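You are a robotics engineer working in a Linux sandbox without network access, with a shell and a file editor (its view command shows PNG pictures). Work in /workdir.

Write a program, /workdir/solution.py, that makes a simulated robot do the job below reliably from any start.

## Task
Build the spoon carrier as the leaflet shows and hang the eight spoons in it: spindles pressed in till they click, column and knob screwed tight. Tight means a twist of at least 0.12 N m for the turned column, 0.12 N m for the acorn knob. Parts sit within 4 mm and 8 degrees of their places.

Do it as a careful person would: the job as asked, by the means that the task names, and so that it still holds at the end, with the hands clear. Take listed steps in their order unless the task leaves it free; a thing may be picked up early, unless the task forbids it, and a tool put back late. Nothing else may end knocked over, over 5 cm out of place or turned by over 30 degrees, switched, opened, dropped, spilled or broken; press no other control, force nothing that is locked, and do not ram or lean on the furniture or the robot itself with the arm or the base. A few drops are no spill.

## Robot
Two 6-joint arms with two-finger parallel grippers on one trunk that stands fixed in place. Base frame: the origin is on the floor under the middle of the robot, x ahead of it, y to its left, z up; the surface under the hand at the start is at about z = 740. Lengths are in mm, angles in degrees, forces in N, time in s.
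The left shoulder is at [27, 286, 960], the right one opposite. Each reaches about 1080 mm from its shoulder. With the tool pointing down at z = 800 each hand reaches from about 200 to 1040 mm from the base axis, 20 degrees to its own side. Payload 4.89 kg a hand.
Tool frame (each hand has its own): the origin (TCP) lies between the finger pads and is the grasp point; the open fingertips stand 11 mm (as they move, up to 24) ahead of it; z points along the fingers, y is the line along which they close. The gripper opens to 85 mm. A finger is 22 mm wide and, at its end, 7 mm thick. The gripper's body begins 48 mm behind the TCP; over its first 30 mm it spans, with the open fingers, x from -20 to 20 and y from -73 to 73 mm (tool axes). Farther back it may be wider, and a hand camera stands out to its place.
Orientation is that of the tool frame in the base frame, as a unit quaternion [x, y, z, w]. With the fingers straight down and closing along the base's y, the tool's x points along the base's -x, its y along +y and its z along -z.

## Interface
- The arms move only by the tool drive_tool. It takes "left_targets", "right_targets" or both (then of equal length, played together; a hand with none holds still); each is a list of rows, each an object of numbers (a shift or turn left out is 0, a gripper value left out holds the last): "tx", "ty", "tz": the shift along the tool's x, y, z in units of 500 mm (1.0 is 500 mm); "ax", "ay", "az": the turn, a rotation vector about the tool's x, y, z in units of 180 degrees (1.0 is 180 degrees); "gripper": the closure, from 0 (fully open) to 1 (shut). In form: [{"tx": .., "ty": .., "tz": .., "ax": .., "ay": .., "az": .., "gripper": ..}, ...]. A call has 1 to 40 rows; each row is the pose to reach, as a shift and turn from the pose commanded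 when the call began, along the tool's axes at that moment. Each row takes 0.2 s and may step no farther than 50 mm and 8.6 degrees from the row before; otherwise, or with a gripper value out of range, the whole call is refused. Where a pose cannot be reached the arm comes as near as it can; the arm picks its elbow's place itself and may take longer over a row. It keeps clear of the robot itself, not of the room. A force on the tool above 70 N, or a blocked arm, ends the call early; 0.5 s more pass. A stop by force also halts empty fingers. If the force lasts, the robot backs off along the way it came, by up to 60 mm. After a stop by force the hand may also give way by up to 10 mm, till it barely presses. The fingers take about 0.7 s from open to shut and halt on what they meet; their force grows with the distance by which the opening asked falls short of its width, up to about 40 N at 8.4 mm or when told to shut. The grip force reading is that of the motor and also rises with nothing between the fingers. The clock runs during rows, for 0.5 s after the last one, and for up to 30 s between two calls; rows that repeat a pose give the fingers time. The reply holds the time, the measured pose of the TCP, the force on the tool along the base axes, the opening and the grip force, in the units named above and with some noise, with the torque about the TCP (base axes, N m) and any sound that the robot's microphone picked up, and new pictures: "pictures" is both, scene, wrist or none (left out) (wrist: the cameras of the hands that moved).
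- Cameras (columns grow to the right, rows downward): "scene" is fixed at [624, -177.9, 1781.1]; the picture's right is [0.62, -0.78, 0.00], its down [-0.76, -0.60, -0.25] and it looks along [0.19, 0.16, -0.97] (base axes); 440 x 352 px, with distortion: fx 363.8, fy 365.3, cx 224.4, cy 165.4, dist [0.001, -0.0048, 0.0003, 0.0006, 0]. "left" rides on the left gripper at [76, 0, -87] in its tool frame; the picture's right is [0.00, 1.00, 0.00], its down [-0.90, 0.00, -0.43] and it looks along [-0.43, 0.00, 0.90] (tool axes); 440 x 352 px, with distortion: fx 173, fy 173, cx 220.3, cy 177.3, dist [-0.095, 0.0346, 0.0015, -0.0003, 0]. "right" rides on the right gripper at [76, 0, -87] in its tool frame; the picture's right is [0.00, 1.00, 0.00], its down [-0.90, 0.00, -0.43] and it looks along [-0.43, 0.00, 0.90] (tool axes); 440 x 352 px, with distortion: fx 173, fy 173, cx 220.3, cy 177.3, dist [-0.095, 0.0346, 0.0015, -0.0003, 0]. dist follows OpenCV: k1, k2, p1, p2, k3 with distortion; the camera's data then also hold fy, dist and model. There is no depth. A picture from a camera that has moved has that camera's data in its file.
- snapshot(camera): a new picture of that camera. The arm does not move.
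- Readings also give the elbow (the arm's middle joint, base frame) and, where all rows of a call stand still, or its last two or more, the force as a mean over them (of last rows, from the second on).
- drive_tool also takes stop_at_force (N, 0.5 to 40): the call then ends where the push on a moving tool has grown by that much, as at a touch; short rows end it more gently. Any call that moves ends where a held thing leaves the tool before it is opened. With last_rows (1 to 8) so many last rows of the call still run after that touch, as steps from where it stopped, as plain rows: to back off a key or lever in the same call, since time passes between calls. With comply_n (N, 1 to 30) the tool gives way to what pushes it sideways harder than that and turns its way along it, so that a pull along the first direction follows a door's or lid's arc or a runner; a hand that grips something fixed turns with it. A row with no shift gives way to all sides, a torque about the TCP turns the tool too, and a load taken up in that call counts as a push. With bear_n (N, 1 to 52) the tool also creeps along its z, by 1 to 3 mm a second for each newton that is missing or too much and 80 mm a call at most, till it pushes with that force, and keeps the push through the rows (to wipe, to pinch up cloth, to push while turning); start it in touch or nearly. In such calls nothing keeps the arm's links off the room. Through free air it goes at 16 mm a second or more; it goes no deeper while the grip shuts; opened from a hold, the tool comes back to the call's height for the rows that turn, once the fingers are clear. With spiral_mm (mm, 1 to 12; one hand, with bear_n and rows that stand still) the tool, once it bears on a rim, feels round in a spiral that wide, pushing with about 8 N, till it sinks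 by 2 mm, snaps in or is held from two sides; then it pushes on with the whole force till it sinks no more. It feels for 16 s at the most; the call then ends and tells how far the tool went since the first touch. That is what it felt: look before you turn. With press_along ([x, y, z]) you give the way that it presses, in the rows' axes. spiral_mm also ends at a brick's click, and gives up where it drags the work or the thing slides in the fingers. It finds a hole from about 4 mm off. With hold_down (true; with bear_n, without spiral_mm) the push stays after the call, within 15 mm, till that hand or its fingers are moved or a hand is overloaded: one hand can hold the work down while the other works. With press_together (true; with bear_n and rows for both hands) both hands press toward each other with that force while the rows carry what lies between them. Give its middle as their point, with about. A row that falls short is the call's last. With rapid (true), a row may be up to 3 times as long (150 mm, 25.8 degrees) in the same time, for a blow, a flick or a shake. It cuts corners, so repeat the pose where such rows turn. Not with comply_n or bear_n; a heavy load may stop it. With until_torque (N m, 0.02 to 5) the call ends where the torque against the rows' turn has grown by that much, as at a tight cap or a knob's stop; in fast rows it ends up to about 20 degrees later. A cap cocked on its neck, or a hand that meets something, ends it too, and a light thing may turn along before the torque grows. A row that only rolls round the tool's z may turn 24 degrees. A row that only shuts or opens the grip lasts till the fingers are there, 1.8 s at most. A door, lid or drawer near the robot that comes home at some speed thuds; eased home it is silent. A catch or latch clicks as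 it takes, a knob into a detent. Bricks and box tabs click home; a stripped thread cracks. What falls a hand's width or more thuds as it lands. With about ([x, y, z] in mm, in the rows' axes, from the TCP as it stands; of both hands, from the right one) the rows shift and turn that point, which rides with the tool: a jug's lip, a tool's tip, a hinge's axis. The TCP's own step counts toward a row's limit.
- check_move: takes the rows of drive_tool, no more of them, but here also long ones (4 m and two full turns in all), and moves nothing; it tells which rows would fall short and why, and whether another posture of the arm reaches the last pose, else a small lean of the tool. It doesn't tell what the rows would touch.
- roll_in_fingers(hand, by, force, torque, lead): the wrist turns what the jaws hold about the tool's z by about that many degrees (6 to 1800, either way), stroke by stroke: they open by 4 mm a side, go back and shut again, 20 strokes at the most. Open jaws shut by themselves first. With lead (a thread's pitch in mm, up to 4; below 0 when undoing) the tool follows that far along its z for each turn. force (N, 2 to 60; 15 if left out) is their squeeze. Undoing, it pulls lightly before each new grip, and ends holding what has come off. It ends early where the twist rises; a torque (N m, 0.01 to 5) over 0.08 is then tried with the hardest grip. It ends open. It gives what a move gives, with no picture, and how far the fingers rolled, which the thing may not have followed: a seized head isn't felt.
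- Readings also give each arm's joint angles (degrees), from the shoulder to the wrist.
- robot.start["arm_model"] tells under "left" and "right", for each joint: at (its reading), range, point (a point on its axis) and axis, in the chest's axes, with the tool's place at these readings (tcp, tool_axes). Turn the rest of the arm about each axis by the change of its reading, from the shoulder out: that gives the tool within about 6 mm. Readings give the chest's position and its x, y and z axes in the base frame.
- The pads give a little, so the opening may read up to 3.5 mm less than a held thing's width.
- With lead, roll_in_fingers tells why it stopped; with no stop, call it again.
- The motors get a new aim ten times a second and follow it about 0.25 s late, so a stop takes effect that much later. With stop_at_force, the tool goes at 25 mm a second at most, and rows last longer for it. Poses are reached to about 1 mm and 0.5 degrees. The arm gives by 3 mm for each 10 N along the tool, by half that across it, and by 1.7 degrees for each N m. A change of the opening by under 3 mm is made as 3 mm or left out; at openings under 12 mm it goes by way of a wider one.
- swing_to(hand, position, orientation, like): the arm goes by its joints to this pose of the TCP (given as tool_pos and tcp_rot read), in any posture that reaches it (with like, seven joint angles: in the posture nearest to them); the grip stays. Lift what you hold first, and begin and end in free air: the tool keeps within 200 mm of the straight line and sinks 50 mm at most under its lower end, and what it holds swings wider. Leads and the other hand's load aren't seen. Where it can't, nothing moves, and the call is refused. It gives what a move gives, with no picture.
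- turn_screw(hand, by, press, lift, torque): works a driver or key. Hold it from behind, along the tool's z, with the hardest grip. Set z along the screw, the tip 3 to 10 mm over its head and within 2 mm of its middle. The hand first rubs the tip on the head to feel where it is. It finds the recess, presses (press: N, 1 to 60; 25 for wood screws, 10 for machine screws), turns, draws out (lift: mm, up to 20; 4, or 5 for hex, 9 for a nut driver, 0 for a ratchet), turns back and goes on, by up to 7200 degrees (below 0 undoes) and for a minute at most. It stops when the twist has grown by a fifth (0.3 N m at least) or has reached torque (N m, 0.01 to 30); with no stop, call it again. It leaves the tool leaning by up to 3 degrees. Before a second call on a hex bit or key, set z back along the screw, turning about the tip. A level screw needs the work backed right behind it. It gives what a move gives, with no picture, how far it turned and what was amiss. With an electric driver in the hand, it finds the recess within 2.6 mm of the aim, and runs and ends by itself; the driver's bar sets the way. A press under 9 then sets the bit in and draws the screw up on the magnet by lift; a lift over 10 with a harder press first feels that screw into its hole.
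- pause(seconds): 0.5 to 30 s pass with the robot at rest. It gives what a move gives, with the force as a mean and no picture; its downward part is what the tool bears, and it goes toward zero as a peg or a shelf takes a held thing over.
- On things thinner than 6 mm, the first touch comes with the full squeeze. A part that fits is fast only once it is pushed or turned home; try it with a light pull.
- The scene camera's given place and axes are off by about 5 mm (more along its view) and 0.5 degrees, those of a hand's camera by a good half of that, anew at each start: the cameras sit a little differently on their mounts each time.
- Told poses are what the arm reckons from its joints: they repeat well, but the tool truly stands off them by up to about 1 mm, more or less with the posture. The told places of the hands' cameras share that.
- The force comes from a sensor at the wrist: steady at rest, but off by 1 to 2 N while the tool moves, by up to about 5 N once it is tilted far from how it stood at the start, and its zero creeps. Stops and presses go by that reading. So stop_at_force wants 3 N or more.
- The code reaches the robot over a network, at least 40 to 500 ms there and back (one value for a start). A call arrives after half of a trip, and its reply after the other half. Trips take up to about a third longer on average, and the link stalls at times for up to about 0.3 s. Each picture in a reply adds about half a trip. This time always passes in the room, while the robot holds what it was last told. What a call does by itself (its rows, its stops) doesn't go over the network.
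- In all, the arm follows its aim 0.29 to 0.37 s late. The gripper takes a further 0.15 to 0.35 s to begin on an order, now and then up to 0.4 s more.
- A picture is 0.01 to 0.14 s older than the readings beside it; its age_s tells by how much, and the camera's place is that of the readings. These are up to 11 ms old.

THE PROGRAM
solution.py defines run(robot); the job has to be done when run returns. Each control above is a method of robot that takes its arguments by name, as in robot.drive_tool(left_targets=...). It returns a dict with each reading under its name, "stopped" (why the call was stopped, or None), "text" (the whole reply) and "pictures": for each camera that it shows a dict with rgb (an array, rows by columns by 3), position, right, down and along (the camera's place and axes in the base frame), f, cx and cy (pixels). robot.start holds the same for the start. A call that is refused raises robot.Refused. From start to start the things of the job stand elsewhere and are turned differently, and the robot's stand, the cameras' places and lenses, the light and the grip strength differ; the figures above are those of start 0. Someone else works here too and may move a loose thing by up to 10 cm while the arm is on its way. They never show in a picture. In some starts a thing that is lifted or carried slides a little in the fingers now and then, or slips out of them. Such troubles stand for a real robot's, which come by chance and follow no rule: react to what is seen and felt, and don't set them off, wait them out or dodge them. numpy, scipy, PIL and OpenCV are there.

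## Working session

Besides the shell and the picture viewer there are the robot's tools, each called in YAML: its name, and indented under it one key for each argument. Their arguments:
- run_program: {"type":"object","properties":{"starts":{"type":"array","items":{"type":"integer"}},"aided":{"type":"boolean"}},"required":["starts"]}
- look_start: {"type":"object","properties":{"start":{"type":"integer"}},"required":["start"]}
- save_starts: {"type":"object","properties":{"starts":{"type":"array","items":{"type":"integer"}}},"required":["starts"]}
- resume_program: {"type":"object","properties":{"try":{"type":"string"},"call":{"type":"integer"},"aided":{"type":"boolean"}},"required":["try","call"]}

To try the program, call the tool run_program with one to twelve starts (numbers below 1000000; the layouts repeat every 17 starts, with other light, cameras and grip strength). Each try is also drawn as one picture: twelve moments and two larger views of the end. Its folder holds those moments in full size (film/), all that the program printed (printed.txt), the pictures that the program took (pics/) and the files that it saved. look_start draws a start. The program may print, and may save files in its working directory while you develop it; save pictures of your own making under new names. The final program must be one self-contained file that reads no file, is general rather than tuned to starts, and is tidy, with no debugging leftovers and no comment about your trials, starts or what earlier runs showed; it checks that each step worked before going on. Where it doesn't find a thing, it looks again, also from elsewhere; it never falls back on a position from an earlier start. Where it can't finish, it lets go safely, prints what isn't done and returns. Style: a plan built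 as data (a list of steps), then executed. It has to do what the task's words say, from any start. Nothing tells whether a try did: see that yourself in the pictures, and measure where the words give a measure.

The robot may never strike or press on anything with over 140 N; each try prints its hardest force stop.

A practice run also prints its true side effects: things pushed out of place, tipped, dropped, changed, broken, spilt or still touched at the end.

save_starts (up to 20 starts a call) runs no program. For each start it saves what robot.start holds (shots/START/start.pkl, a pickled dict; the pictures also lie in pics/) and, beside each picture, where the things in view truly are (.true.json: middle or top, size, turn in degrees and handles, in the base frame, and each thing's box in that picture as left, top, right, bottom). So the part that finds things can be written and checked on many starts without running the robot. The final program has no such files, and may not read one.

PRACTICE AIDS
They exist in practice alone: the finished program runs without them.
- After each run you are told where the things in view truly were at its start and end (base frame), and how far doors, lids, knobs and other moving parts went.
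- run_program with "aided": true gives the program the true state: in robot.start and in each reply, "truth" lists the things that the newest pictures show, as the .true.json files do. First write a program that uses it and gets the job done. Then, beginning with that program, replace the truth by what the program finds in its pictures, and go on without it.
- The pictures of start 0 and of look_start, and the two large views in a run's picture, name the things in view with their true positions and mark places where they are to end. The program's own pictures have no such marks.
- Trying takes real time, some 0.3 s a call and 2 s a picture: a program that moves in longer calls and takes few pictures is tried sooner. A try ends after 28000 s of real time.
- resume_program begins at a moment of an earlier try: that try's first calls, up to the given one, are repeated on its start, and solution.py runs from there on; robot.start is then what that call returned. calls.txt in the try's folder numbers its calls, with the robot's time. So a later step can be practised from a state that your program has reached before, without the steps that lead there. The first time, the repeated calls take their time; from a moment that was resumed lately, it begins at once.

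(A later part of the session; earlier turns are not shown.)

```bash
cd /workdir && ls && wc -l src/*.py sol.py solution.py dev.py && cat mk.sh build.sh lg.sh
```

```text
__pycache__
build.sh
cal1.py
crop.py
data.py
dev.py
dims.py
fake.py
kin.py
lg.sh
lib0.py
lib1.py
lib2.py
m2.py
m3.py
m4.py
meas.py
mk.sh
mont.py
pics
runs
shots
sol.py
solution.py
src
src_old1
start0
t1.py
t2.py
t3.py
t4.py
t5.py
t6.py
t7.py
t8.py
tmp
tt.py
u1.py
u2.py
u3.py
u4.py
u5.py
u6.py
u7.py
u8.py
u9.py
v1.py
v2.py
vw.py
w1.py
w2.py
w3.py
   104 src/a_base.py
    92 src/b_robot.py
   156 src/c_view.py
   272 src/d_parts.py
   178 src/e_fit.py
   269 src/f_plan.py
   115 src/g_arm.py
   374 src/h_job.py
  1560 sol.py
  1756 solution.py
   193 dev.py
  5069 total
# usage: [DROPS="{...}"] [SHARE=0.6] [SKIP="(..)"] sh mk.sh [LAST] [RESUME]
cd /workdir; sh build.sh; cat sol.py dev.py > solution.py
echo "LAST = ${1:-99}" >> solution.py
echo "DROPS = ${DROPS:-None}; DROP_SHARE = ${SHARE:-1}; SKIP = ${SKIP:-()}" >> solution.py
if [ -n "$2" ]; then echo "RESUME = '$2'" >> solution.py; else echo "RESUME = None" >> solution.py; fi
python -c "import ast;ast.parse(open('solution.py').read())"
cd /workdir; cat src/[a-z]_*.py > sol.py
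# usage: sh lg.sh RUN FROMSTEP TOSTEP [all]
d=$(ls -d /workdir/runs/*$1 | tail -1)
awk "/^STEP $2 /,/^STEP $3 /" $d/log.txt | if [ -z "$4" ]; then grep -v "^  [0-9]* .* drive [0-9]*  \|'stop_at_force': 7.*gap [0-9.]*$\|^  search"; else cat; fi | grep -v " look$" | sed -e "s/'lead': 1.25, //" -e "s/np.float64//g" -e "s/; the commanded.*one//" -e "s/; the commanded.*//" -e "s/, 'press_along.*]}/}/" -e "s/stopped in row//" -e "s/the force on the tool changed by as much as was asked/force/" -e "s/<.* attempt/</" -e "s/moved \[0. 0. 0.\] 0.0deg//" -e "s/'stop_at_force': /sf/" -e "s/the .* tool went since the first touch//" -e "s/([a-z]* hand)//" -e "s/  */ /g" | cut -c1-190
```

```bash
cd /workdir && cat src/h_job.py
```

```text
# ---------------------------------------------------------------- looking

WHOLE_TABLE = (620, 1130, -600, 680)

# For the left hand's camera, mirrored for the right: its place, and the tool's heading and lean.
OVERVIEWS = [((700, 260, 1090), 0, 8), ((840, 300, 1120), -95, 22), ((850, 150, 1130), -150, 10),
             ((830, 130, 1060), 80, 22)]


def overview(cell, scatter=0.0):
    """Pictures of the whole table from both hands; the first round also calibrates their cameras."""
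    views = []
    for hand in sorted(HANDS, key=lambda hand: hand != cell.arm.name):
        arm, side, own = cell.use(hand), HANDS[hand], []
        for place, heading, lean in OVERVIEWS:
            place = np.multiply(place, (1, side, 1)) + RANDOM.uniform((-1, -1, 0), (0, 1, 0.3)) * scatter
            tool = pose(place) @ turn(Z, heading * side) @ turn(Y, lean) @ DOWN @ pose(-CAMERA)
            if np.isfinite(cell.world.price(hand, tool[None, None], 85, wanted=20)[0]):
                arm.travel(tool, 85)
                own.append(arm.look())
        if arm.table_colour is None:
            arm.trim = calibrate(own)
            arm.table_colour = np.median([view.table_colour for view in own], 0)
        views += [View(view.picture, view.tool, 85, arm.trim, arm.table_colour) for view in own]
    return views


def survey(cell):
    """Finds all the things on the table."""
    views, things = overview(cell, 0.0 if cell.arm.table_colour is None else 60.0), []
    for kind in (LEAFLET, RACK, BLOCK, SLOTTED, SMALL, FOOT, COLUMN, KNOB):
        T, score = search(kind, views, things, (880, 1220, -400, 400) if kind is LEAFLET else WHOLE_TABLE)
        if score < kind.sure:
            raise Trouble(f"the {kind.name} wasn't found")
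        if kind is BLOCK:
            spindles = [Layer("boxwood", moved(SPINDLE.pieces, *SUPPLY[SPINDLE][1]))]
            T = max(T, T @ turn(Z, 180), key=lambda T: fit(spindles, T, views, (1, 1, 0, 0, 0, 0))[1])
        things.append(Thing(kind, T))
    cell.world.front, cell.world.things = front_edge(views, things), things
    for kind, (holder, places, *_) in SUPPLY.items():
        things += [Thing(kind, local, cell.world.one(holder)) for local in places]


def locate(world, thing, views, area):
    """The best account that the pictures give of a thing: its score, its pose, and its seat if it fell into one."""
    kind = thing.kind
    known = [other for other in world.without(thing) if not other.lost]
    family = [other for other in known if other.root is thing.root]
    others = [other for other in known if other not in family]
    rests = None if thing.holder is None else [shift(Z, at(thing.local)[2])]
    T, score = search(kind, views, others, area, rests, family)
    accounts = [(score, T, None)]
    if kind in ASSEMBLY and thing.holder is None:
        guesses = [T, thing.pose] + (rods(kind, views, others, area) if kind.slender else [])
        for T, score in (fit_freely(kind, guess, views, others) for guess in guesses):
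            accounts.append((0.85 * score - 0.02, T, None))
        seats = world.seats(SUPPLY, kind) if kind in SUPPLY else []
        for seat in seats + (world.seats(ASSEMBLY, kind) if kind is not SPINDLE else []):
            if thing.lost and norm((at(seat.pose) - thing.middle)[:2]) < 60:
                for guess in seat.pose @ turn(Z, [-15, 0, 15] if kind.period == 45 else [0]):
                    T, score = fit(kind.layers, guess, views, (1.5, 1.5, 1, 1, 1, kind.slack[5]), guess, others)
                    accounts.append((score, T, seat))
    score, T, seat = max(accounts, key=lambda account: account[0])
    return score, facing(T, views, others) if kind is SPOON and seat is None else T, seat


def find(cell, thing, arm=None):
    """Measures a thing from close by; if it isn't there, looks around it and then over the whole table."""
    world, arm, views = cell.world, arm or cell.use_nearest(thing), []
    wanted = 3 if thing.kind in SUPPLY or thing.lost else 2
    for attempt in range(12):
        if attempt in (5, 9) and arm.held is None:
            score, T, _ = locate(world, thing, overview(cell, 60.0), WHOLE_TABLE)
            if score >= 0.6 * thing.kind.sure:
                world.update(thing, T)
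            arm, views = cell.use_nearest(thing), []
        arm.travel(viewpoint(world, arm.name, arm.pose, thing, views, arm.held), 85 if arm.held is None else None)
        views.append(arm.look())
        if len(views) < wanted:
            continue
        before = thing.middle
        score, T, seat = locate(world, thing, views[-4:], np.repeat(before[:2], 2) + (-140, 140, -140, 140))
        if score < thing.kind.sure:
            continue
        if seat is not None:
            return thing.put(seat.pose if thing.kind in SUPPLY else T, seat.holder)
        world.update(thing, T)
        if norm(thing.middle - before) < 30:
            return
        views = []
    thing.lost = True
    raise Trouble(f"the {thing.kind.name} wasn't found")


def confirm(world, thing, view):
    """Tells whether one picture shows a thing about where it was, and corrects its pose."""
    slack = np.multiply(thing.kind.slack, (1, 1, 0, 0, 0, 1)).clip(0, 7 if upright(thing.pose) else 1.5)
    T, score = fit(thing.kind.layers, thing.pose, [view], slack, pose(thing.middle), world.without(thing))
    off = norm(at(T @ thing.kind.middle) - thing.middle)
    if score < 0.8 * thing.kind.sure or off > (12 if thing.kind in DISCS else 6):
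        thing.lost = True
    elif thing.kind in DISCS:
        world.update(thing, T)
    return not thing.lost


# ---------------------------------------------------------------- handling

def close_on(arm, part, tool, hold):
    """Brings the open fingers around a part and shuts them."""
    arm.line(tool @ shift(Z, -BACK_OFF + 6))
    if arm.feel(tool @ shift(Z, np.r_[np.linspace(6 - BACK_OFF, 0, 10), 0]), 7) and norm(at(arm.pose) - at(tool)) > 3:
        problem = "the fingers met something on their way to"
    else:
        arm.grip(0)
        if abs(arm.gap - hold.width) < 4:
            return
        problem = "the fingers didn't close properly on"
        arm.grip(hold.opening)
    arm.back_off()
    part.root.lost = True
    part.put(part.pose, lost=True)
    raise Trouble(f"{problem} the {part.kind.name}")


def pick(arm, move):
    part, hold, origin = move.part, move.grasp, seat_of(move.part)
    arm.travel(part.pose @ move.take @ hold.pose @ shift(Z, -BACK_OFF), hold.opening)
    if not confirm(arm.world, part.root, arm.look()):
        raise Trouble(f"the {part.root.kind.name} isn't where it was")
    close_on(arm, part, part.pose @ move.take @ hold.pose, hold)
    local = inverse(arm.pose) @ part.pose @ move.take
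    part.local, part.holder = shift(Y, -at(local @ hold.pose)[1]) @ local, arm
    arm.line(shift(Z, origin.rise) @ arm.pose, 14)


def settle(arm, tool, seat):
    """Lowers the held part by feel till the tool is at a pose; where the part lands on a rim, feels for the hole."""
    def above():
        return at(arm.pose)[2] - at(tool)[2]

    arm.line(shift(Z, seat.depth + 11) @ tool, 18)
    for _ in range(4):
        touched, rim = arm.lower(above() + 7), above()
        if not touched or rim < seat.play or arm.held.kind is SPOON:
            return touched and rim < seat.play
        arm.bear(8, 2, spiral_mm=4)
        if above() > rim - 3:
            break
    return False


def press(arm, deep):
    """Presses the held spindle till it clicks; it gets the hard pushes only where it stands deep enough."""
    for force in (20, 32, 44) if deep else (20,):
        if not arm.clicked:
            arm.bear(force, 7)
    return arm.clicked


def place(cell, seat, give, hold):
    """Sets the held part into a seat and lets go; where it doesn't go in, it tries on either side of that spot."""
    arm, world = cell.arm, cell.world
    part = arm.held
    watch = seat.holder is not None and part.kind in SUPPLY and slant(-(seat.pose @ hold.pose)[:3, 2]) < 45
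    offsets = [(0, 0, 0), (0, 0, 0), (3, 0, 0), (-3, 0, 0), (0, 3, 0), (0, -3, 0)][:6 if part.kind is SPOON else 4]
    for offset in offsets:
        def tool():
            return seat.pose @ give @ pose(offset) @ inverse(part.local)

        arm.travel(shift(Z, seat.rise) @ tool())
        if watch and not confirm(world, seat.holder, arm.look()):
            find(cell, seat.holder, arm)
            continue
        arm.line(shift(Z, seat.rise) @ tool())
        arm.sounds = ""
        seated = settle(arm, tool(), seat)
        if seat.in_carrier and part.kind is SPINDLE:
            seated = press(arm, seated)
        if seated or not seat.in_carrier and offset == offsets[-1]:
            if seated and seat.holder is not None:
                part.put(seat.pose, seat.holder)
            else:
                part.put(part.pose, lost=not seated)
            arm.grip(hold.opening)
            arm.back_off()
            return
        arm.line(shift(Z, seat.rise) @ tool(), 14)
    raise Trouble(f"the {part.kind.name} didn't go into its place")


def carry(cell, parts, seats):
    """Brings one of the parts to one of the seats; first measures what the working hand hasn't seen yet."""
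    world, fresh = cell.world, set()
    for _ in range(12):
        move = plan_move(world, parts, seats, cell.arm.name)
        arm, part, seat = cell.use(move.hand), move.part, move.seat
        if part.holder is None and arm not in fresh:
            find(cell, part, arm)
            if seat.holder is not None:
                find(cell, world.carrier() if seat.in_carrier else seat.holder, cell.use(move.hand))
            fresh.add(arm)
        elif part.holder is not None and arm not in part.holder.seen_by:
            find(cell, part.holder, arm)
            part.holder.seen_by.add(arm)
        else:
            pick(arm, move)
            place(cell, seat, move.give, move.grasp)
            if seat in seats:
                return
            parts, fresh = [part], set()
    raise Trouble(f"the {parts[0].kind.name} didn't get to its place")


def mount(cell, kind, count=1):
    """Sees to it that so many parts of a kind sit in the carrier; a stray one is taken first."""
    world = cell.world
    while len(world.mounted(kind)) < count:
        parts = [part for part in world.all(kind) if part not in world.mounted(kind)]
        carry(cell, [part for part in parts if part.holder is None][:1] or parts, world.seats(ASSEMBLY, kind))


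def from_above(cell, part, hold):
    """Chooses a hand, and its pose in a mounted part's frame, for turning that part from above."""
    tools = (part.pose @ part.kind.turns @ hold.pose)[:, None] @ shift(Z, np.linspace(0, -BACK_OFF, 4))
    costs = np.array([cell.world.price(hand, tools, hold.opening, [part]) + 2 * (hand != cell.arm.name)
                      + np.abs(posture(hand, tools[:, 0]).roll) / 50 for hand in HANDS])
    if not np.isfinite(costs.min()):
        raise Trouble(f"no hand reaches the {part.kind.name} from above")
    h, k = np.unravel_index(costs.argmin(), costs.shape)
    return cell.use(list(HANDS)[h]), part.kind.turns[k] @ hold.pose


# ---------------------------------------------------------------- the steps of the job

LEAD = 1.25  # The pitch of both threads.
SNUG, TIGHT = 0.14, 0.2  # In N m; the task asks for 0.12.


def set_foot(cell):
    """Clears a site that both hands reach and sets the foot there."""
    world, foot = cell.world, cell.world.one(FOOT)
    world.site = choose_site(world)
    for part, near in in_the_way(world, world.site).items():
        if near:
            carry(cell, [part], resting_places(world, part))
    if norm(at(foot.pose) - world.site) > 6:
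        carry(cell, [foot], [Seat(None, pose(world.site))])
    # The slots are to lie on either side of the one heading that the wrist can't roll to.
    hand = min(HANDS, key=lambda hand: norm(world.one(RACK).middle - shoulder(hand)))
    roll = posture(hand, pose(world.site + 160 * Z) @ DOWN).roll
    foot.put(pose((*at(foot.pose)[:2], TABLE)) @ turn(Z, 22.5 - HANDS[hand] * roll))


def stand_knob(cell):
    """Stands the knob up near the site while the carrier isn't in the way, so that it can be taken from above."""
    knob = cell.world.one(KNOB)
    if not upright(knob.pose):
        carry(cell, [knob], free_spots(cell.world, knob, pose(), 12))


def twist(arm):
    """Bears down, so that the foot can't spin, and turns slowly; tells whether the torque rose to TIGHT."""
    arm.grip(0)
    stopped = arm.drive(shift(Z, -3) @ arm.pose @ turn(Z, np.arange(-2, 19).clip(0) * 0.6), until_torque=TIGHT)
    if not stopped:
        arm.drive([shift(Z, 2.5) @ arm.pose] * 2)
    return "torque grew" in (stopped or "")


def screw_on(cell, kind, hold, turns):
    """Stands the column or the knob on its thread and screws it tight."""
    mount(cell, kind)
    world, part = cell.world, cell.world.one(kind)
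    arm, grip = from_above(cell, part, hold)
    arm.travel(part.pose @ grip @ shift(Z, -BACK_OFF), hold.opening)
    if not confirm(world, world.carrier(), arm.look()):
        raise Trouble("the carrier isn't where it was")
    close_on(arm, part, part.pose @ grip, hold)
    seated, stops, tight = ASSEMBLY[kind][1][0] @ shift(Z, -turns * LEAD), 0, False
    for _ in range(int(turns / 2) + 5):
        to_go = (at(part.local) - at(seated))[2] / LEAD * 360
        stopped = arm.call("roll_in_fingers", hand=arm.name, by=float(np.clip(to_go + 90, 180, 720)), lead=LEAD,
                           torque=SNUG, force=25)
        part.local = shift(Z, -arm.reply["fingers rolled"] / 360 * LEAD) @ part.local
        stops = stops + 1 if "rose to the torque" in (stopped or "") else 0
        tight = (stopped or to_go < 0) and twist(arm) or stops == 2
        if tight:
            break
    arm.grip(hold.opening)
    arm.back_off()
    if not tight:
        raise Trouble(f"the {kind.name} didn't get tight")
    part.local = seated


def clear_hands(cell):
    cell.use(None)


def recover(cell):
    """After a mishap: sets down what is held and looks for what isn't where it was."""
    world, arm = cell.world, cell.arm
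    if arm.held is not None:
        part = arm.held
        hold = Grasp(inverse(part.local), arm.gap, arm.gap + 13)
        seats = resting_places(world, part)
        costs, turns = handling(world, part.kind, seats, [part], [hold], [arm.name])
        if not np.isfinite(costs.min()):
            raise Trouble(f"there is nowhere to set down the {part.kind.name}")
        place(cell, seats[costs.argmin()], part.kind.turns[turns.flat[costs.argmin()]], hold)
    for thing in world.things:
        if thing.lost:
            find(cell, world.carrier() if thing.kind is FOOT else thing)


def let_go(cell):
    """Lowers what is still held till it touches, opens the fingers and takes both hands away."""
    arm = cell.arm
    try:
        if arm.held is not None:
            arm.lower(at(arm.pose)[2] - TABLE - 10)
            arm.held.put(arm.held.pose)
            arm.grip(min(arm.gap + 16, 85))
            arm.back_off()
        clear_hands(cell)
    except Trouble as trouble:
        print(f"The hands could not be taken away: {trouble}.")


@dataclass
class Step:
    name: str
    action: object
    arguments: tuple = ()


PLAN = [
    Step("find the parts", survey),
    Step("set the foot where both hands reach it", set_foot),
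    Step("stand the knob ready", stand_knob),
    Step("screw the column tight onto the foot", screw_on, (COLUMN, grasp(0, 135, 14, 14, room=20), 4.0)),
    Step("slide the slotted wheel onto the column", mount, (SLOTTED,)),
    *[Step(f"press in spindle {n}", mount, (SPINDLE, n)) for n in range(1, 9)],
    Step("set the small wheel onto the spindles", mount, (SMALL,)),
    Step("screw the knob tight", screw_on, (KNOB, grasp(0, 17, 27, 15), 6.4)),
    *[Step(f"hang spoon {n}", mount, (SPOON, n)) for n in range(1, 9)],
    Step("take the hands away", clear_hands),
]
ATTEMPTS = 6


def attempt(cell, step):
    """Carries out a step, again after a mishap; tells whether it was done."""
    for _ in range(ATTEMPTS):
        try:
            recover(cell)
            step.action(cell, *step.arguments)
            return True
        except Trouble as trouble:
            print(f"While trying to {step.name}: {trouble}.")
    return False


def run(robot):
    cell = Cell(robot)
    for index, step in enumerate(PLAN):
        if not attempt(cell, step):
            let_go(cell)
            print("Not done: " + "; ".join(step.name for step in PLAN[index:-1]) + ".")
            return
    print("The carrier is built and the eight spoons hang in it.")
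```

```bash
cd /workdir && cat src/a_base.py src/b_robot.py src/c_view.py
```

```text
"""Builds the spoon carrier from its leaflet and hangs the eight spoons in it.

Lengths are in mm, angles in degrees, forces in N. A pose is a 4 x 4 matrix, and
the geometry functions take stacks of poses as well. Each part has its origin at
the middle of its lower end and its z along its axis.
"""
import itertools
from dataclasses import dataclass, field, replace

import cv2
import numpy as np
from scipy.ndimage import map_coordinates
from scipy.optimize import least_squares, linear_sum_assignment
from scipy.spatial import cKDTree
from scipy.spatial.transform import Rotation

TABLE = 740.0
HANDS = {"left": 1.0, "right": -1.0}
X, Y, Z = np.eye(3)
RANDOM = np.random.default_rng(0)


class Trouble(Exception):
    """An attempt went wrong; the step may be tried again."""


# ---------------------------------------------------------------- poses

def norm(v):
    return np.linalg.norm(v, axis=-1)


def unit(v):
    return v / np.maximum(norm(v), 1e-9)[..., None]


def dot(a, b):
    return (a * b).sum(-1)


def pose(place=(0, 0, 0), axes=np.eye(3)):
    place, axes = np.asarray(place, float), np.asarray(axes, float)
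    out = np.zeros(np.broadcast_shapes(place.shape[:-1], axes.shape[:-2]) + (4, 4))
    out[..., :3, :3], out[..., :3, 3], out[..., 3, 3] = axes, place, 1
    return out


def spin(vector):
    """The pose turned by a rotation vector."""
    vector = np.asarray(vector, float)
    axes = Rotation.from_rotvec(np.radians(vector).reshape(-1, 3)).as_matrix()
    return pose(axes=axes.reshape(vector.shape[:-1] + (3, 3)))


def turn(axis, angle):
    return spin(np.multiply.outer(angle, axis))


def shift(axis, length):
    return pose(np.multiply.outer(length, axis))


def inverse(T):
    axes = np.swapaxes(T[..., :3, :3], -1, -2)
    return pose(-(axes @ T[..., :3, 3:])[..., 0], axes)


def at(T):
    return T[..., :3, 3]


def apply(T, points):
    return points @ np.swapaxes(T[..., :3, :3], -1, -2) + T[..., None, :3, 3]


def rotation_vector(T):
    vector = Rotation.from_matrix(T[..., :3, :3].reshape(-1, 3, 3)).as_rotvec(degrees=True)
    return vector.reshape(T.shape[:-2] + (3,))


def bearing(v):
    return np.degrees(np.arctan2(v[..., 1], v[..., 0]))


def slant(v):
    """The angle between a unit vector and the vertical."""
    return np.degrees(np.arccos(np.clip(v[..., 2], -1, 1)))


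def wrap(angle, period=360):
    return (angle + period / 2) % period - period / 2


def grid(*ranges):
    """All combinations of the given values, one array for each range."""
    return [a.ravel() for a in np.meshgrid(*ranges, indexing="ij")]


def ring(radius, height, count=24, start=0.0):
    a = np.radians(start + np.arange(count) * 360 / count)
    return np.stack([radius * np.cos(a), radius * np.sin(a), np.full(count, float(height))], -1)


DOWN = turn(Y, 180)


# ---------------------------------------------------------------- the robot's build

CAMERA = np.array([76.0, 0.0, -87.0])
LINK_RADIUS = 72.0
JOINT_LOW = np.array([-165, -90, 8, -60, 12, -172.0])
JOINT_HIGH = np.array([165, 108, 158, 268, 165, 172.0])


def fingertip(gap):
    """How far the fingertips stand ahead of the TCP."""
    return np.sqrt(57.5 ** 2 - (gap / 2 - 5.5) ** 2) - 33


def corners(xs, ys, zs):
    return np.stack(grid(xs, ys, zs), -1).astype(float)


def finger_pieces(gap):
    """Convex pieces that cover the gripper as its own camera sees it."""
    tip, half = fingertip(gap), gap / 2
    pad = corners([-11, 11], [half, half + 8], [tip, tip - 38])
    heel = corners([-14, 14], [half + 1, half + 22], [tip - 41, tip - 50])
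    links = np.r_[heel, corners([-14, 14], [4, 70], [-62])]
    finger = [pad, np.r_[pad[1::2], heel, corners([-8, 8], [half + 12], [tip - 15])], links]
    return finger + [piece * [1, -1, 1] for piece in finger] + [corners([-20, 20], [-45, 45], [-52, -62])]


def hand_spheres(gap):
    """Spheres (x, y, z, radius) that cover the gripper and its camera."""
    tip, half = fingertip(gap), gap / 2
    finger = [(x, half + 4, tip - back, 4) for x in (-7, 0, 7) for back in (4, 11, 18)]
    finger += [(x, half + 7, tip - back, 7) for x in (-4, 4) for back in (25, 34)]
    finger += [(0, y, z, 14) for y, z in np.linspace((half + 12, tip - 47), (44 + 0.35 * half, -56), 3)]
    finger += [(0, 26, -68, 22), (0, 42 + 0.25 * half, -68, 22)]
    body = [(0, 0, -68, 22), (0, 0, -112, 40), (0, 0, -150, 44), (0, 0, -195, 48), (48, 0, -100, 24), (82, 0, -98, 32)]
    return np.r_[finger, np.multiply(finger, (1, -1, 1, 1)), body]


def shoulder(hand):
    return np.array([60, 420 * HANDS[hand], 960])


@dataclass
class Posture:
    """How an arm stands for a stack of tool poses."""
    possible: np.ndarray
    strain: np.ndarray
    roll: np.ndarray
    links: np.ndarray


def posture(hand, tools):
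    side, way = HANDS[hand], tools[..., :3, 2]
    wrist = at(tools) - 242 * way - shoulder(hand)
    swing = np.radians(bearing(wrist)) + side * np.arcsin(np.minimum(134 / norm(wrist[..., :2]), 1))
    out = np.stack([np.cos(swing), np.sin(swing), 0 * swing], -1)
    across = np.cross(Z, out)
    link = unit(np.cross(way, across))
    knuckle = wrist - 100 * link
    ahead, up = dot(knuckle, out), knuckle[..., 2]
    stretch = np.hypot(ahead, up)
    bend = np.arccos(np.clip((stretch ** 2 - 425 ** 2 - 392 ** 2) / (2 * 425 * 392), -1, 1))
    lift = np.arctan2(ahead, up) - np.arctan2(392 * np.sin(bend), 425 + 392 * np.cos(bend))
    pitch = lift + bend - np.arctan2(dot(link, out), link[..., 2])
    roll = -side * np.arctan2(dot(np.cross(tools[..., :3, 0], link), way), -dot(link, tools[..., :3, 0]))
    angles = np.degrees(np.stack([-side * swing, lift, bend, pitch + np.pi / 2,
                                  np.pi / 2 + side * np.arcsin(dot(way, across).clip(-1, 1)), roll], -1))
    angles[..., 3] = wrap(angles[..., 3] - 104) + 104
    spare = np.minimum(angles - JOINT_LOW, JOINT_HIGH - angles)
    elbow = 425 * (np.sin(lift)[..., None] * out + np.cos(lift)[..., None] * Z)
    forearm = ahead[..., None] * out + up[..., None] * Z
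    links = [wrist, knuckle, (wrist + knuckle) / 2, (knuckle + forearm) / 2]
    links += [forearm + t * (elbow - forearm) for t in (0, 0.15, 0.3, 0.45, 0.6)]
    strain = ((1 - spare / (25, 10, 22, 25, 30, 12)).clip(0) ** 2).sum(-1) * 2
    return Posture((spare > 0).all(-1), strain, angles[..., 5], np.stack(links, -2) + shoulder(hand))


def between(hand, start, end, stride=None, swing=None, shares=None):
    """Poses on the straight way from start to end, rolling the way that the wrist allows."""
    axis = np.cross(start[:3, 2], end[:3, 2])
    tilt = unit(axis) * np.degrees(np.arctan2(norm(axis), start[:3, 2] @ end[:3, 2]))
    twist = bearing((inverse(spin(tilt) @ start) @ end)[:3, 0])
    rolls = posture(hand, np.array([start, end])).roll
    twist += 360 * round((HANDS[hand] * (rolls[0] - rolls[1]) - twist) / 360)
    if shares is None:
        count = max(1, norm(at(end) - at(start)) / stride, np.hypot(norm(tilt), twist) / swing)
        shares = np.linspace(0, 1, int(np.ceil(count)) + 1)[1:]
    poses = turn(tilt, shares) @ start @ turn(Z, shares * twist)
    poses[:, :3, 3] = at(start) + np.outer(shares, at(end) - at(start))
    return poses


# ---------------------------------------------------------------- pictures

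AREA = (560.0, 1240.0, -720.0, 780.0)


def blur(image, sigma):
    return cv2.GaussianBlur(image, (0, 0), sigma) if sigma > 0.3 else image


def lookup(image, uv):
    """The image's values at pixel positions of any shape; zero outside."""
    flat = np.ascontiguousarray(uv, np.float32).reshape(-1, uv.shape[-2], 2)
    values = cv2.remap(image, flat, None, cv2.INTER_LINEAR)
    return values.reshape(uv.shape[:-1] + image.shape[2:])


def plane(area, height, cell):
    """The points of a level raster: rows along x, columns along y."""
    x, y = np.meshgrid(np.arange(*area[:2], cell), np.arange(*area[2:], cell), indexing="ij")
    return np.stack([x, y, np.full_like(x, height)], -1)


class View:
    """One picture of a hand camera, as maps of how much each pixel looks like a material."""

    def __init__(self, picture, tool, gap, trim=np.zeros(6), table_colour=None):
        self.picture, self.tool = picture, tool
        self.rgb = picture["rgb"].astype(np.float32)
        self.set_trim(trim)
        fingers = self.silhouette([apply(tool, piece) for piece in finger_pieces(gap)])
        self.open = 1 - cv2.dilate(fingers, np.ones((5, 5) if trim.any() else (13, 13)))
        uv = self.project(plane((640, 1080, -650, 700), TABLE, 10))
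        seen = lookup(self.rgb, uv)[lookup(self.open, uv) > 0.9]
        seen = seen / seen.mean(1, keepdims=True).clip(1)
        if table_colour is None:
            table_colour = np.median(seen, 0)
        for _ in range(8):
            alike = seen[norm(seen - table_colour) < 0.06]
            table_colour = np.median(alike, 0) if len(alike) > 30 else table_colour
        self.table_colour = table_colour
        even = self.rgb / table_colour.astype(np.float32)
        grey = even.mean(2)
        light = blur(grey * self.open, 5) / (blur(self.open, 5) + 1e-3) + 10
        red, yellow = (even[..., 0] - even[..., 1]) / light, (even[..., 1] - even[..., 2]) / light
        bright = grey / light - 1
        self.grey = grey
        self.maps = {
            "walnut": np.clip((red - 0.6 * yellow) / 0.17, -0.3, 1),
            "boxwood": np.clip((yellow - 0.8 * np.abs(red)) / 0.25, -0.3, 1),
            "pine": np.clip((yellow - 0.5 * red + 0.15 * bright) / 0.13, -0.3, 1),
            "cherry": np.clip((red + yellow) / 0.3, -0.3, 1),
            "paper": np.clip(-(red + yellow) / 0.3, 0, 1),
            "paint": red - blur(red, 4),
            "brass": np.clip((blur(yellow - 0.5 * red, 0.8) - blur(yellow - 0.5 * red, 3.5)) / 0.12, -0.3, 1.5),
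            "table": 1 - np.clip(np.hypot(blur(red, 1), blur(yellow, 1)) / 0.07 - 1.2, 0, 1),
        }

    def set_trim(self, trim):
        """Corrects the camera's told pose by a shift and a turn in its own axes."""
        told = pose(self.picture["position"],
                    np.transpose([self.picture[k] for k in ("right", "down", "along")]))
        self.camera = told @ pose(trim[:3]) @ spin(trim[3:])
        self.eye = at(self.camera)

    def project(self, points):
        p = self.picture
        q = (points - self.eye) @ self.camera[:3, :3]
        depth = np.maximum(q[..., 2], 0.4 * np.hypot(q[..., 0], q[..., 1]) + 1e-6)
        x, y = q[..., 0] / depth, q[..., 1] / depth
        r2 = x * x + y * y
        k1, k2, p1, p2, k3 = p["dist"]
        gain = np.maximum(1 + r2 * (k1 + r2 * (k2 + r2 * k3)), 0.7)
        return np.stack([p["cx"] + p["f"] * (x * gain + 2 * p1 * x * y + p2 * (r2 + 2 * x * x)),
                         p["cy"] + p["fy"] * (y * gain + 2 * p2 * x * y + p1 * (r2 + 2 * y * y))], -1)

    def silhouette(self, pieces, zoom=1):
        mask = np.zeros(np.multiply(self.rgb.shape[:2], zoom), np.float32)
        for piece in pieces:
            corners = ((self.project(piece) + 0.5) * zoom - 0.5) * 16
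            cv2.fillConvexPoly(mask, cv2.convexHull(corners.round().astype(np.int32)), 1, shift=4)
        return mask

    def outline(self, pieces):
        """Samples of a body's outline: the body's point, the pixels from it to the edge, the edge's normal."""
        zoom = 3
        mask = self.silhouette(pieces, zoom).astype(np.uint8)
        points, pixels, normals = np.concatenate(pieces), [np.zeros((0, 2))], [np.zeros((0, 2))]
        loops = [c[:, 0] for c in cv2.findContours(mask, cv2.RETR_EXTERNAL, cv2.CHAIN_APPROX_NONE)[0]]
        stride = max(3, sum(map(len, loops)) // 140)
        for loop in loops:
            along = unit(np.roll(loop, -4, 0) - np.roll(loop, 4, 0))[::stride]
            pixels.append((loop[::stride] + 0.5) / zoom - 0.5)
            normals.append(along[:, ::-1] * [-1, 1])
        pixels, normals = np.concatenate(pixels), np.concatenate(normals)
        projected = self.project(points)
        nearest = cKDTree(projected).query(pixels)[1]
        return points[nearest], pixels - projected[nearest], normals


def calibrate(views):
    """Finds how a hand camera sits on its mount: the table's grain must coincide in all its views."""
    cell, tile, search = 2.0, 32, 8
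    raster = plane(AREA, TABLE, cell)
    trim = np.zeros(6)
    for _ in range(2):
        grains = []
        for view in views:
            view.set_trim(trim)
            uv = view.project(raster)
            steep = unit(view.eye - raster)[..., 2] > 0.62
            bare = (lookup(view.maps["table"] * view.open, uv) > 0.7) & steep
            bare = cv2.erode(bare.astype(np.float32), np.ones((5, 5)))
            shade = np.log(lookup(view.grey, uv) + 10)
            grain = blur(shade, 0.9) - blur(shade * bare, 3.5) / (blur(bare, 3.5) + 1e-4)
            grains.append((np.tanh(grain / 0.04) * bare, bare))
        matches = []
        corners = grid(*[np.arange(search, n - tile - search, tile * 3 // 4) for n in raster.shape[:2]])
        for (a, b), (i, j) in itertools.product(itertools.combinations(range(len(views)), 2), zip(*corners)):
            patch = np.s_[i:i + tile, j:j + tile]
            if (grains[a][1][patch] * grains[b][1][patch]).mean() < 0.6:
                continue
            around = grains[b][0][i - search:i + tile + search, j - search:j + tile + search]
            likeness = cv2.matchTemplate(around, grains[a][0][patch], cv2.TM_CCOEFF_NORMED)
            _, best, _, (col, row) = cv2.minMaxLoc(likeness)
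            if best < 0.5 or not (0 < row < 2 * search and 0 < col < 2 * search):
                continue
            c = likeness[row - 1:row + 2, col - 1:col + 2]
            cross = (c[0, 2] + c[2, 0] - c[0, 0] - c[2, 2]) / 4
            curve = np.array([[2 * best - c[0, 1] - c[2, 1], cross], [cross, 2 * best - c[1, 0] - c[1, 2]]])
            if np.linalg.eigvalsh(curve)[0] < 0.005:
                continue
            offset = np.linalg.solve(curve, [(c[2, 1] - c[0, 1]) / 2, (c[1, 2] - c[1, 0]) / 2])
            middle = raster[i + tile // 2, j + tile // 2]
            other = middle + np.append(offset + [row - search, col - search], 0) * cell
            matches.append((a, b, middle, other, np.linalg.cholesky(curve / (1.1 - best)).T))
        if len(matches) < 25:
            raise Trouble("too little of the table was seen to calibrate a camera")
        first, second, here, there, weight = map(np.array, zip(*matches))
        cameras = np.array([view.camera for view in views])
        told = cameras @ inverse(pose(trim[:3]) @ spin(trim[3:]))
        rays = [apply(inverse(cameras[k]), p[:, None])[:, 0] for k, p in ((first, here), (second, there))]

        def mismatch(guess):
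            ends = []
            for k, ray in zip((first, second), rays):
                camera = (told @ pose(guess[:3]) @ spin(guess[3:]))[k]
                way = (camera[:, :3, :3] @ ray[..., None])[..., 0]
                ends.append(at(camera) + way * ((TABLE - at(camera)[:, 2]) / way[:, 2])[:, None])
            return np.r_[(weight @ (ends[0] - ends[1])[:, :2, None]).ravel(), guess * ([0.1] * 3 + [1] * 3)]

        trim = least_squares(mismatch, trim, loss="cauchy", f_scale=0.5).x
    for view in views:
        view.set_trim(trim)
    return trim
```

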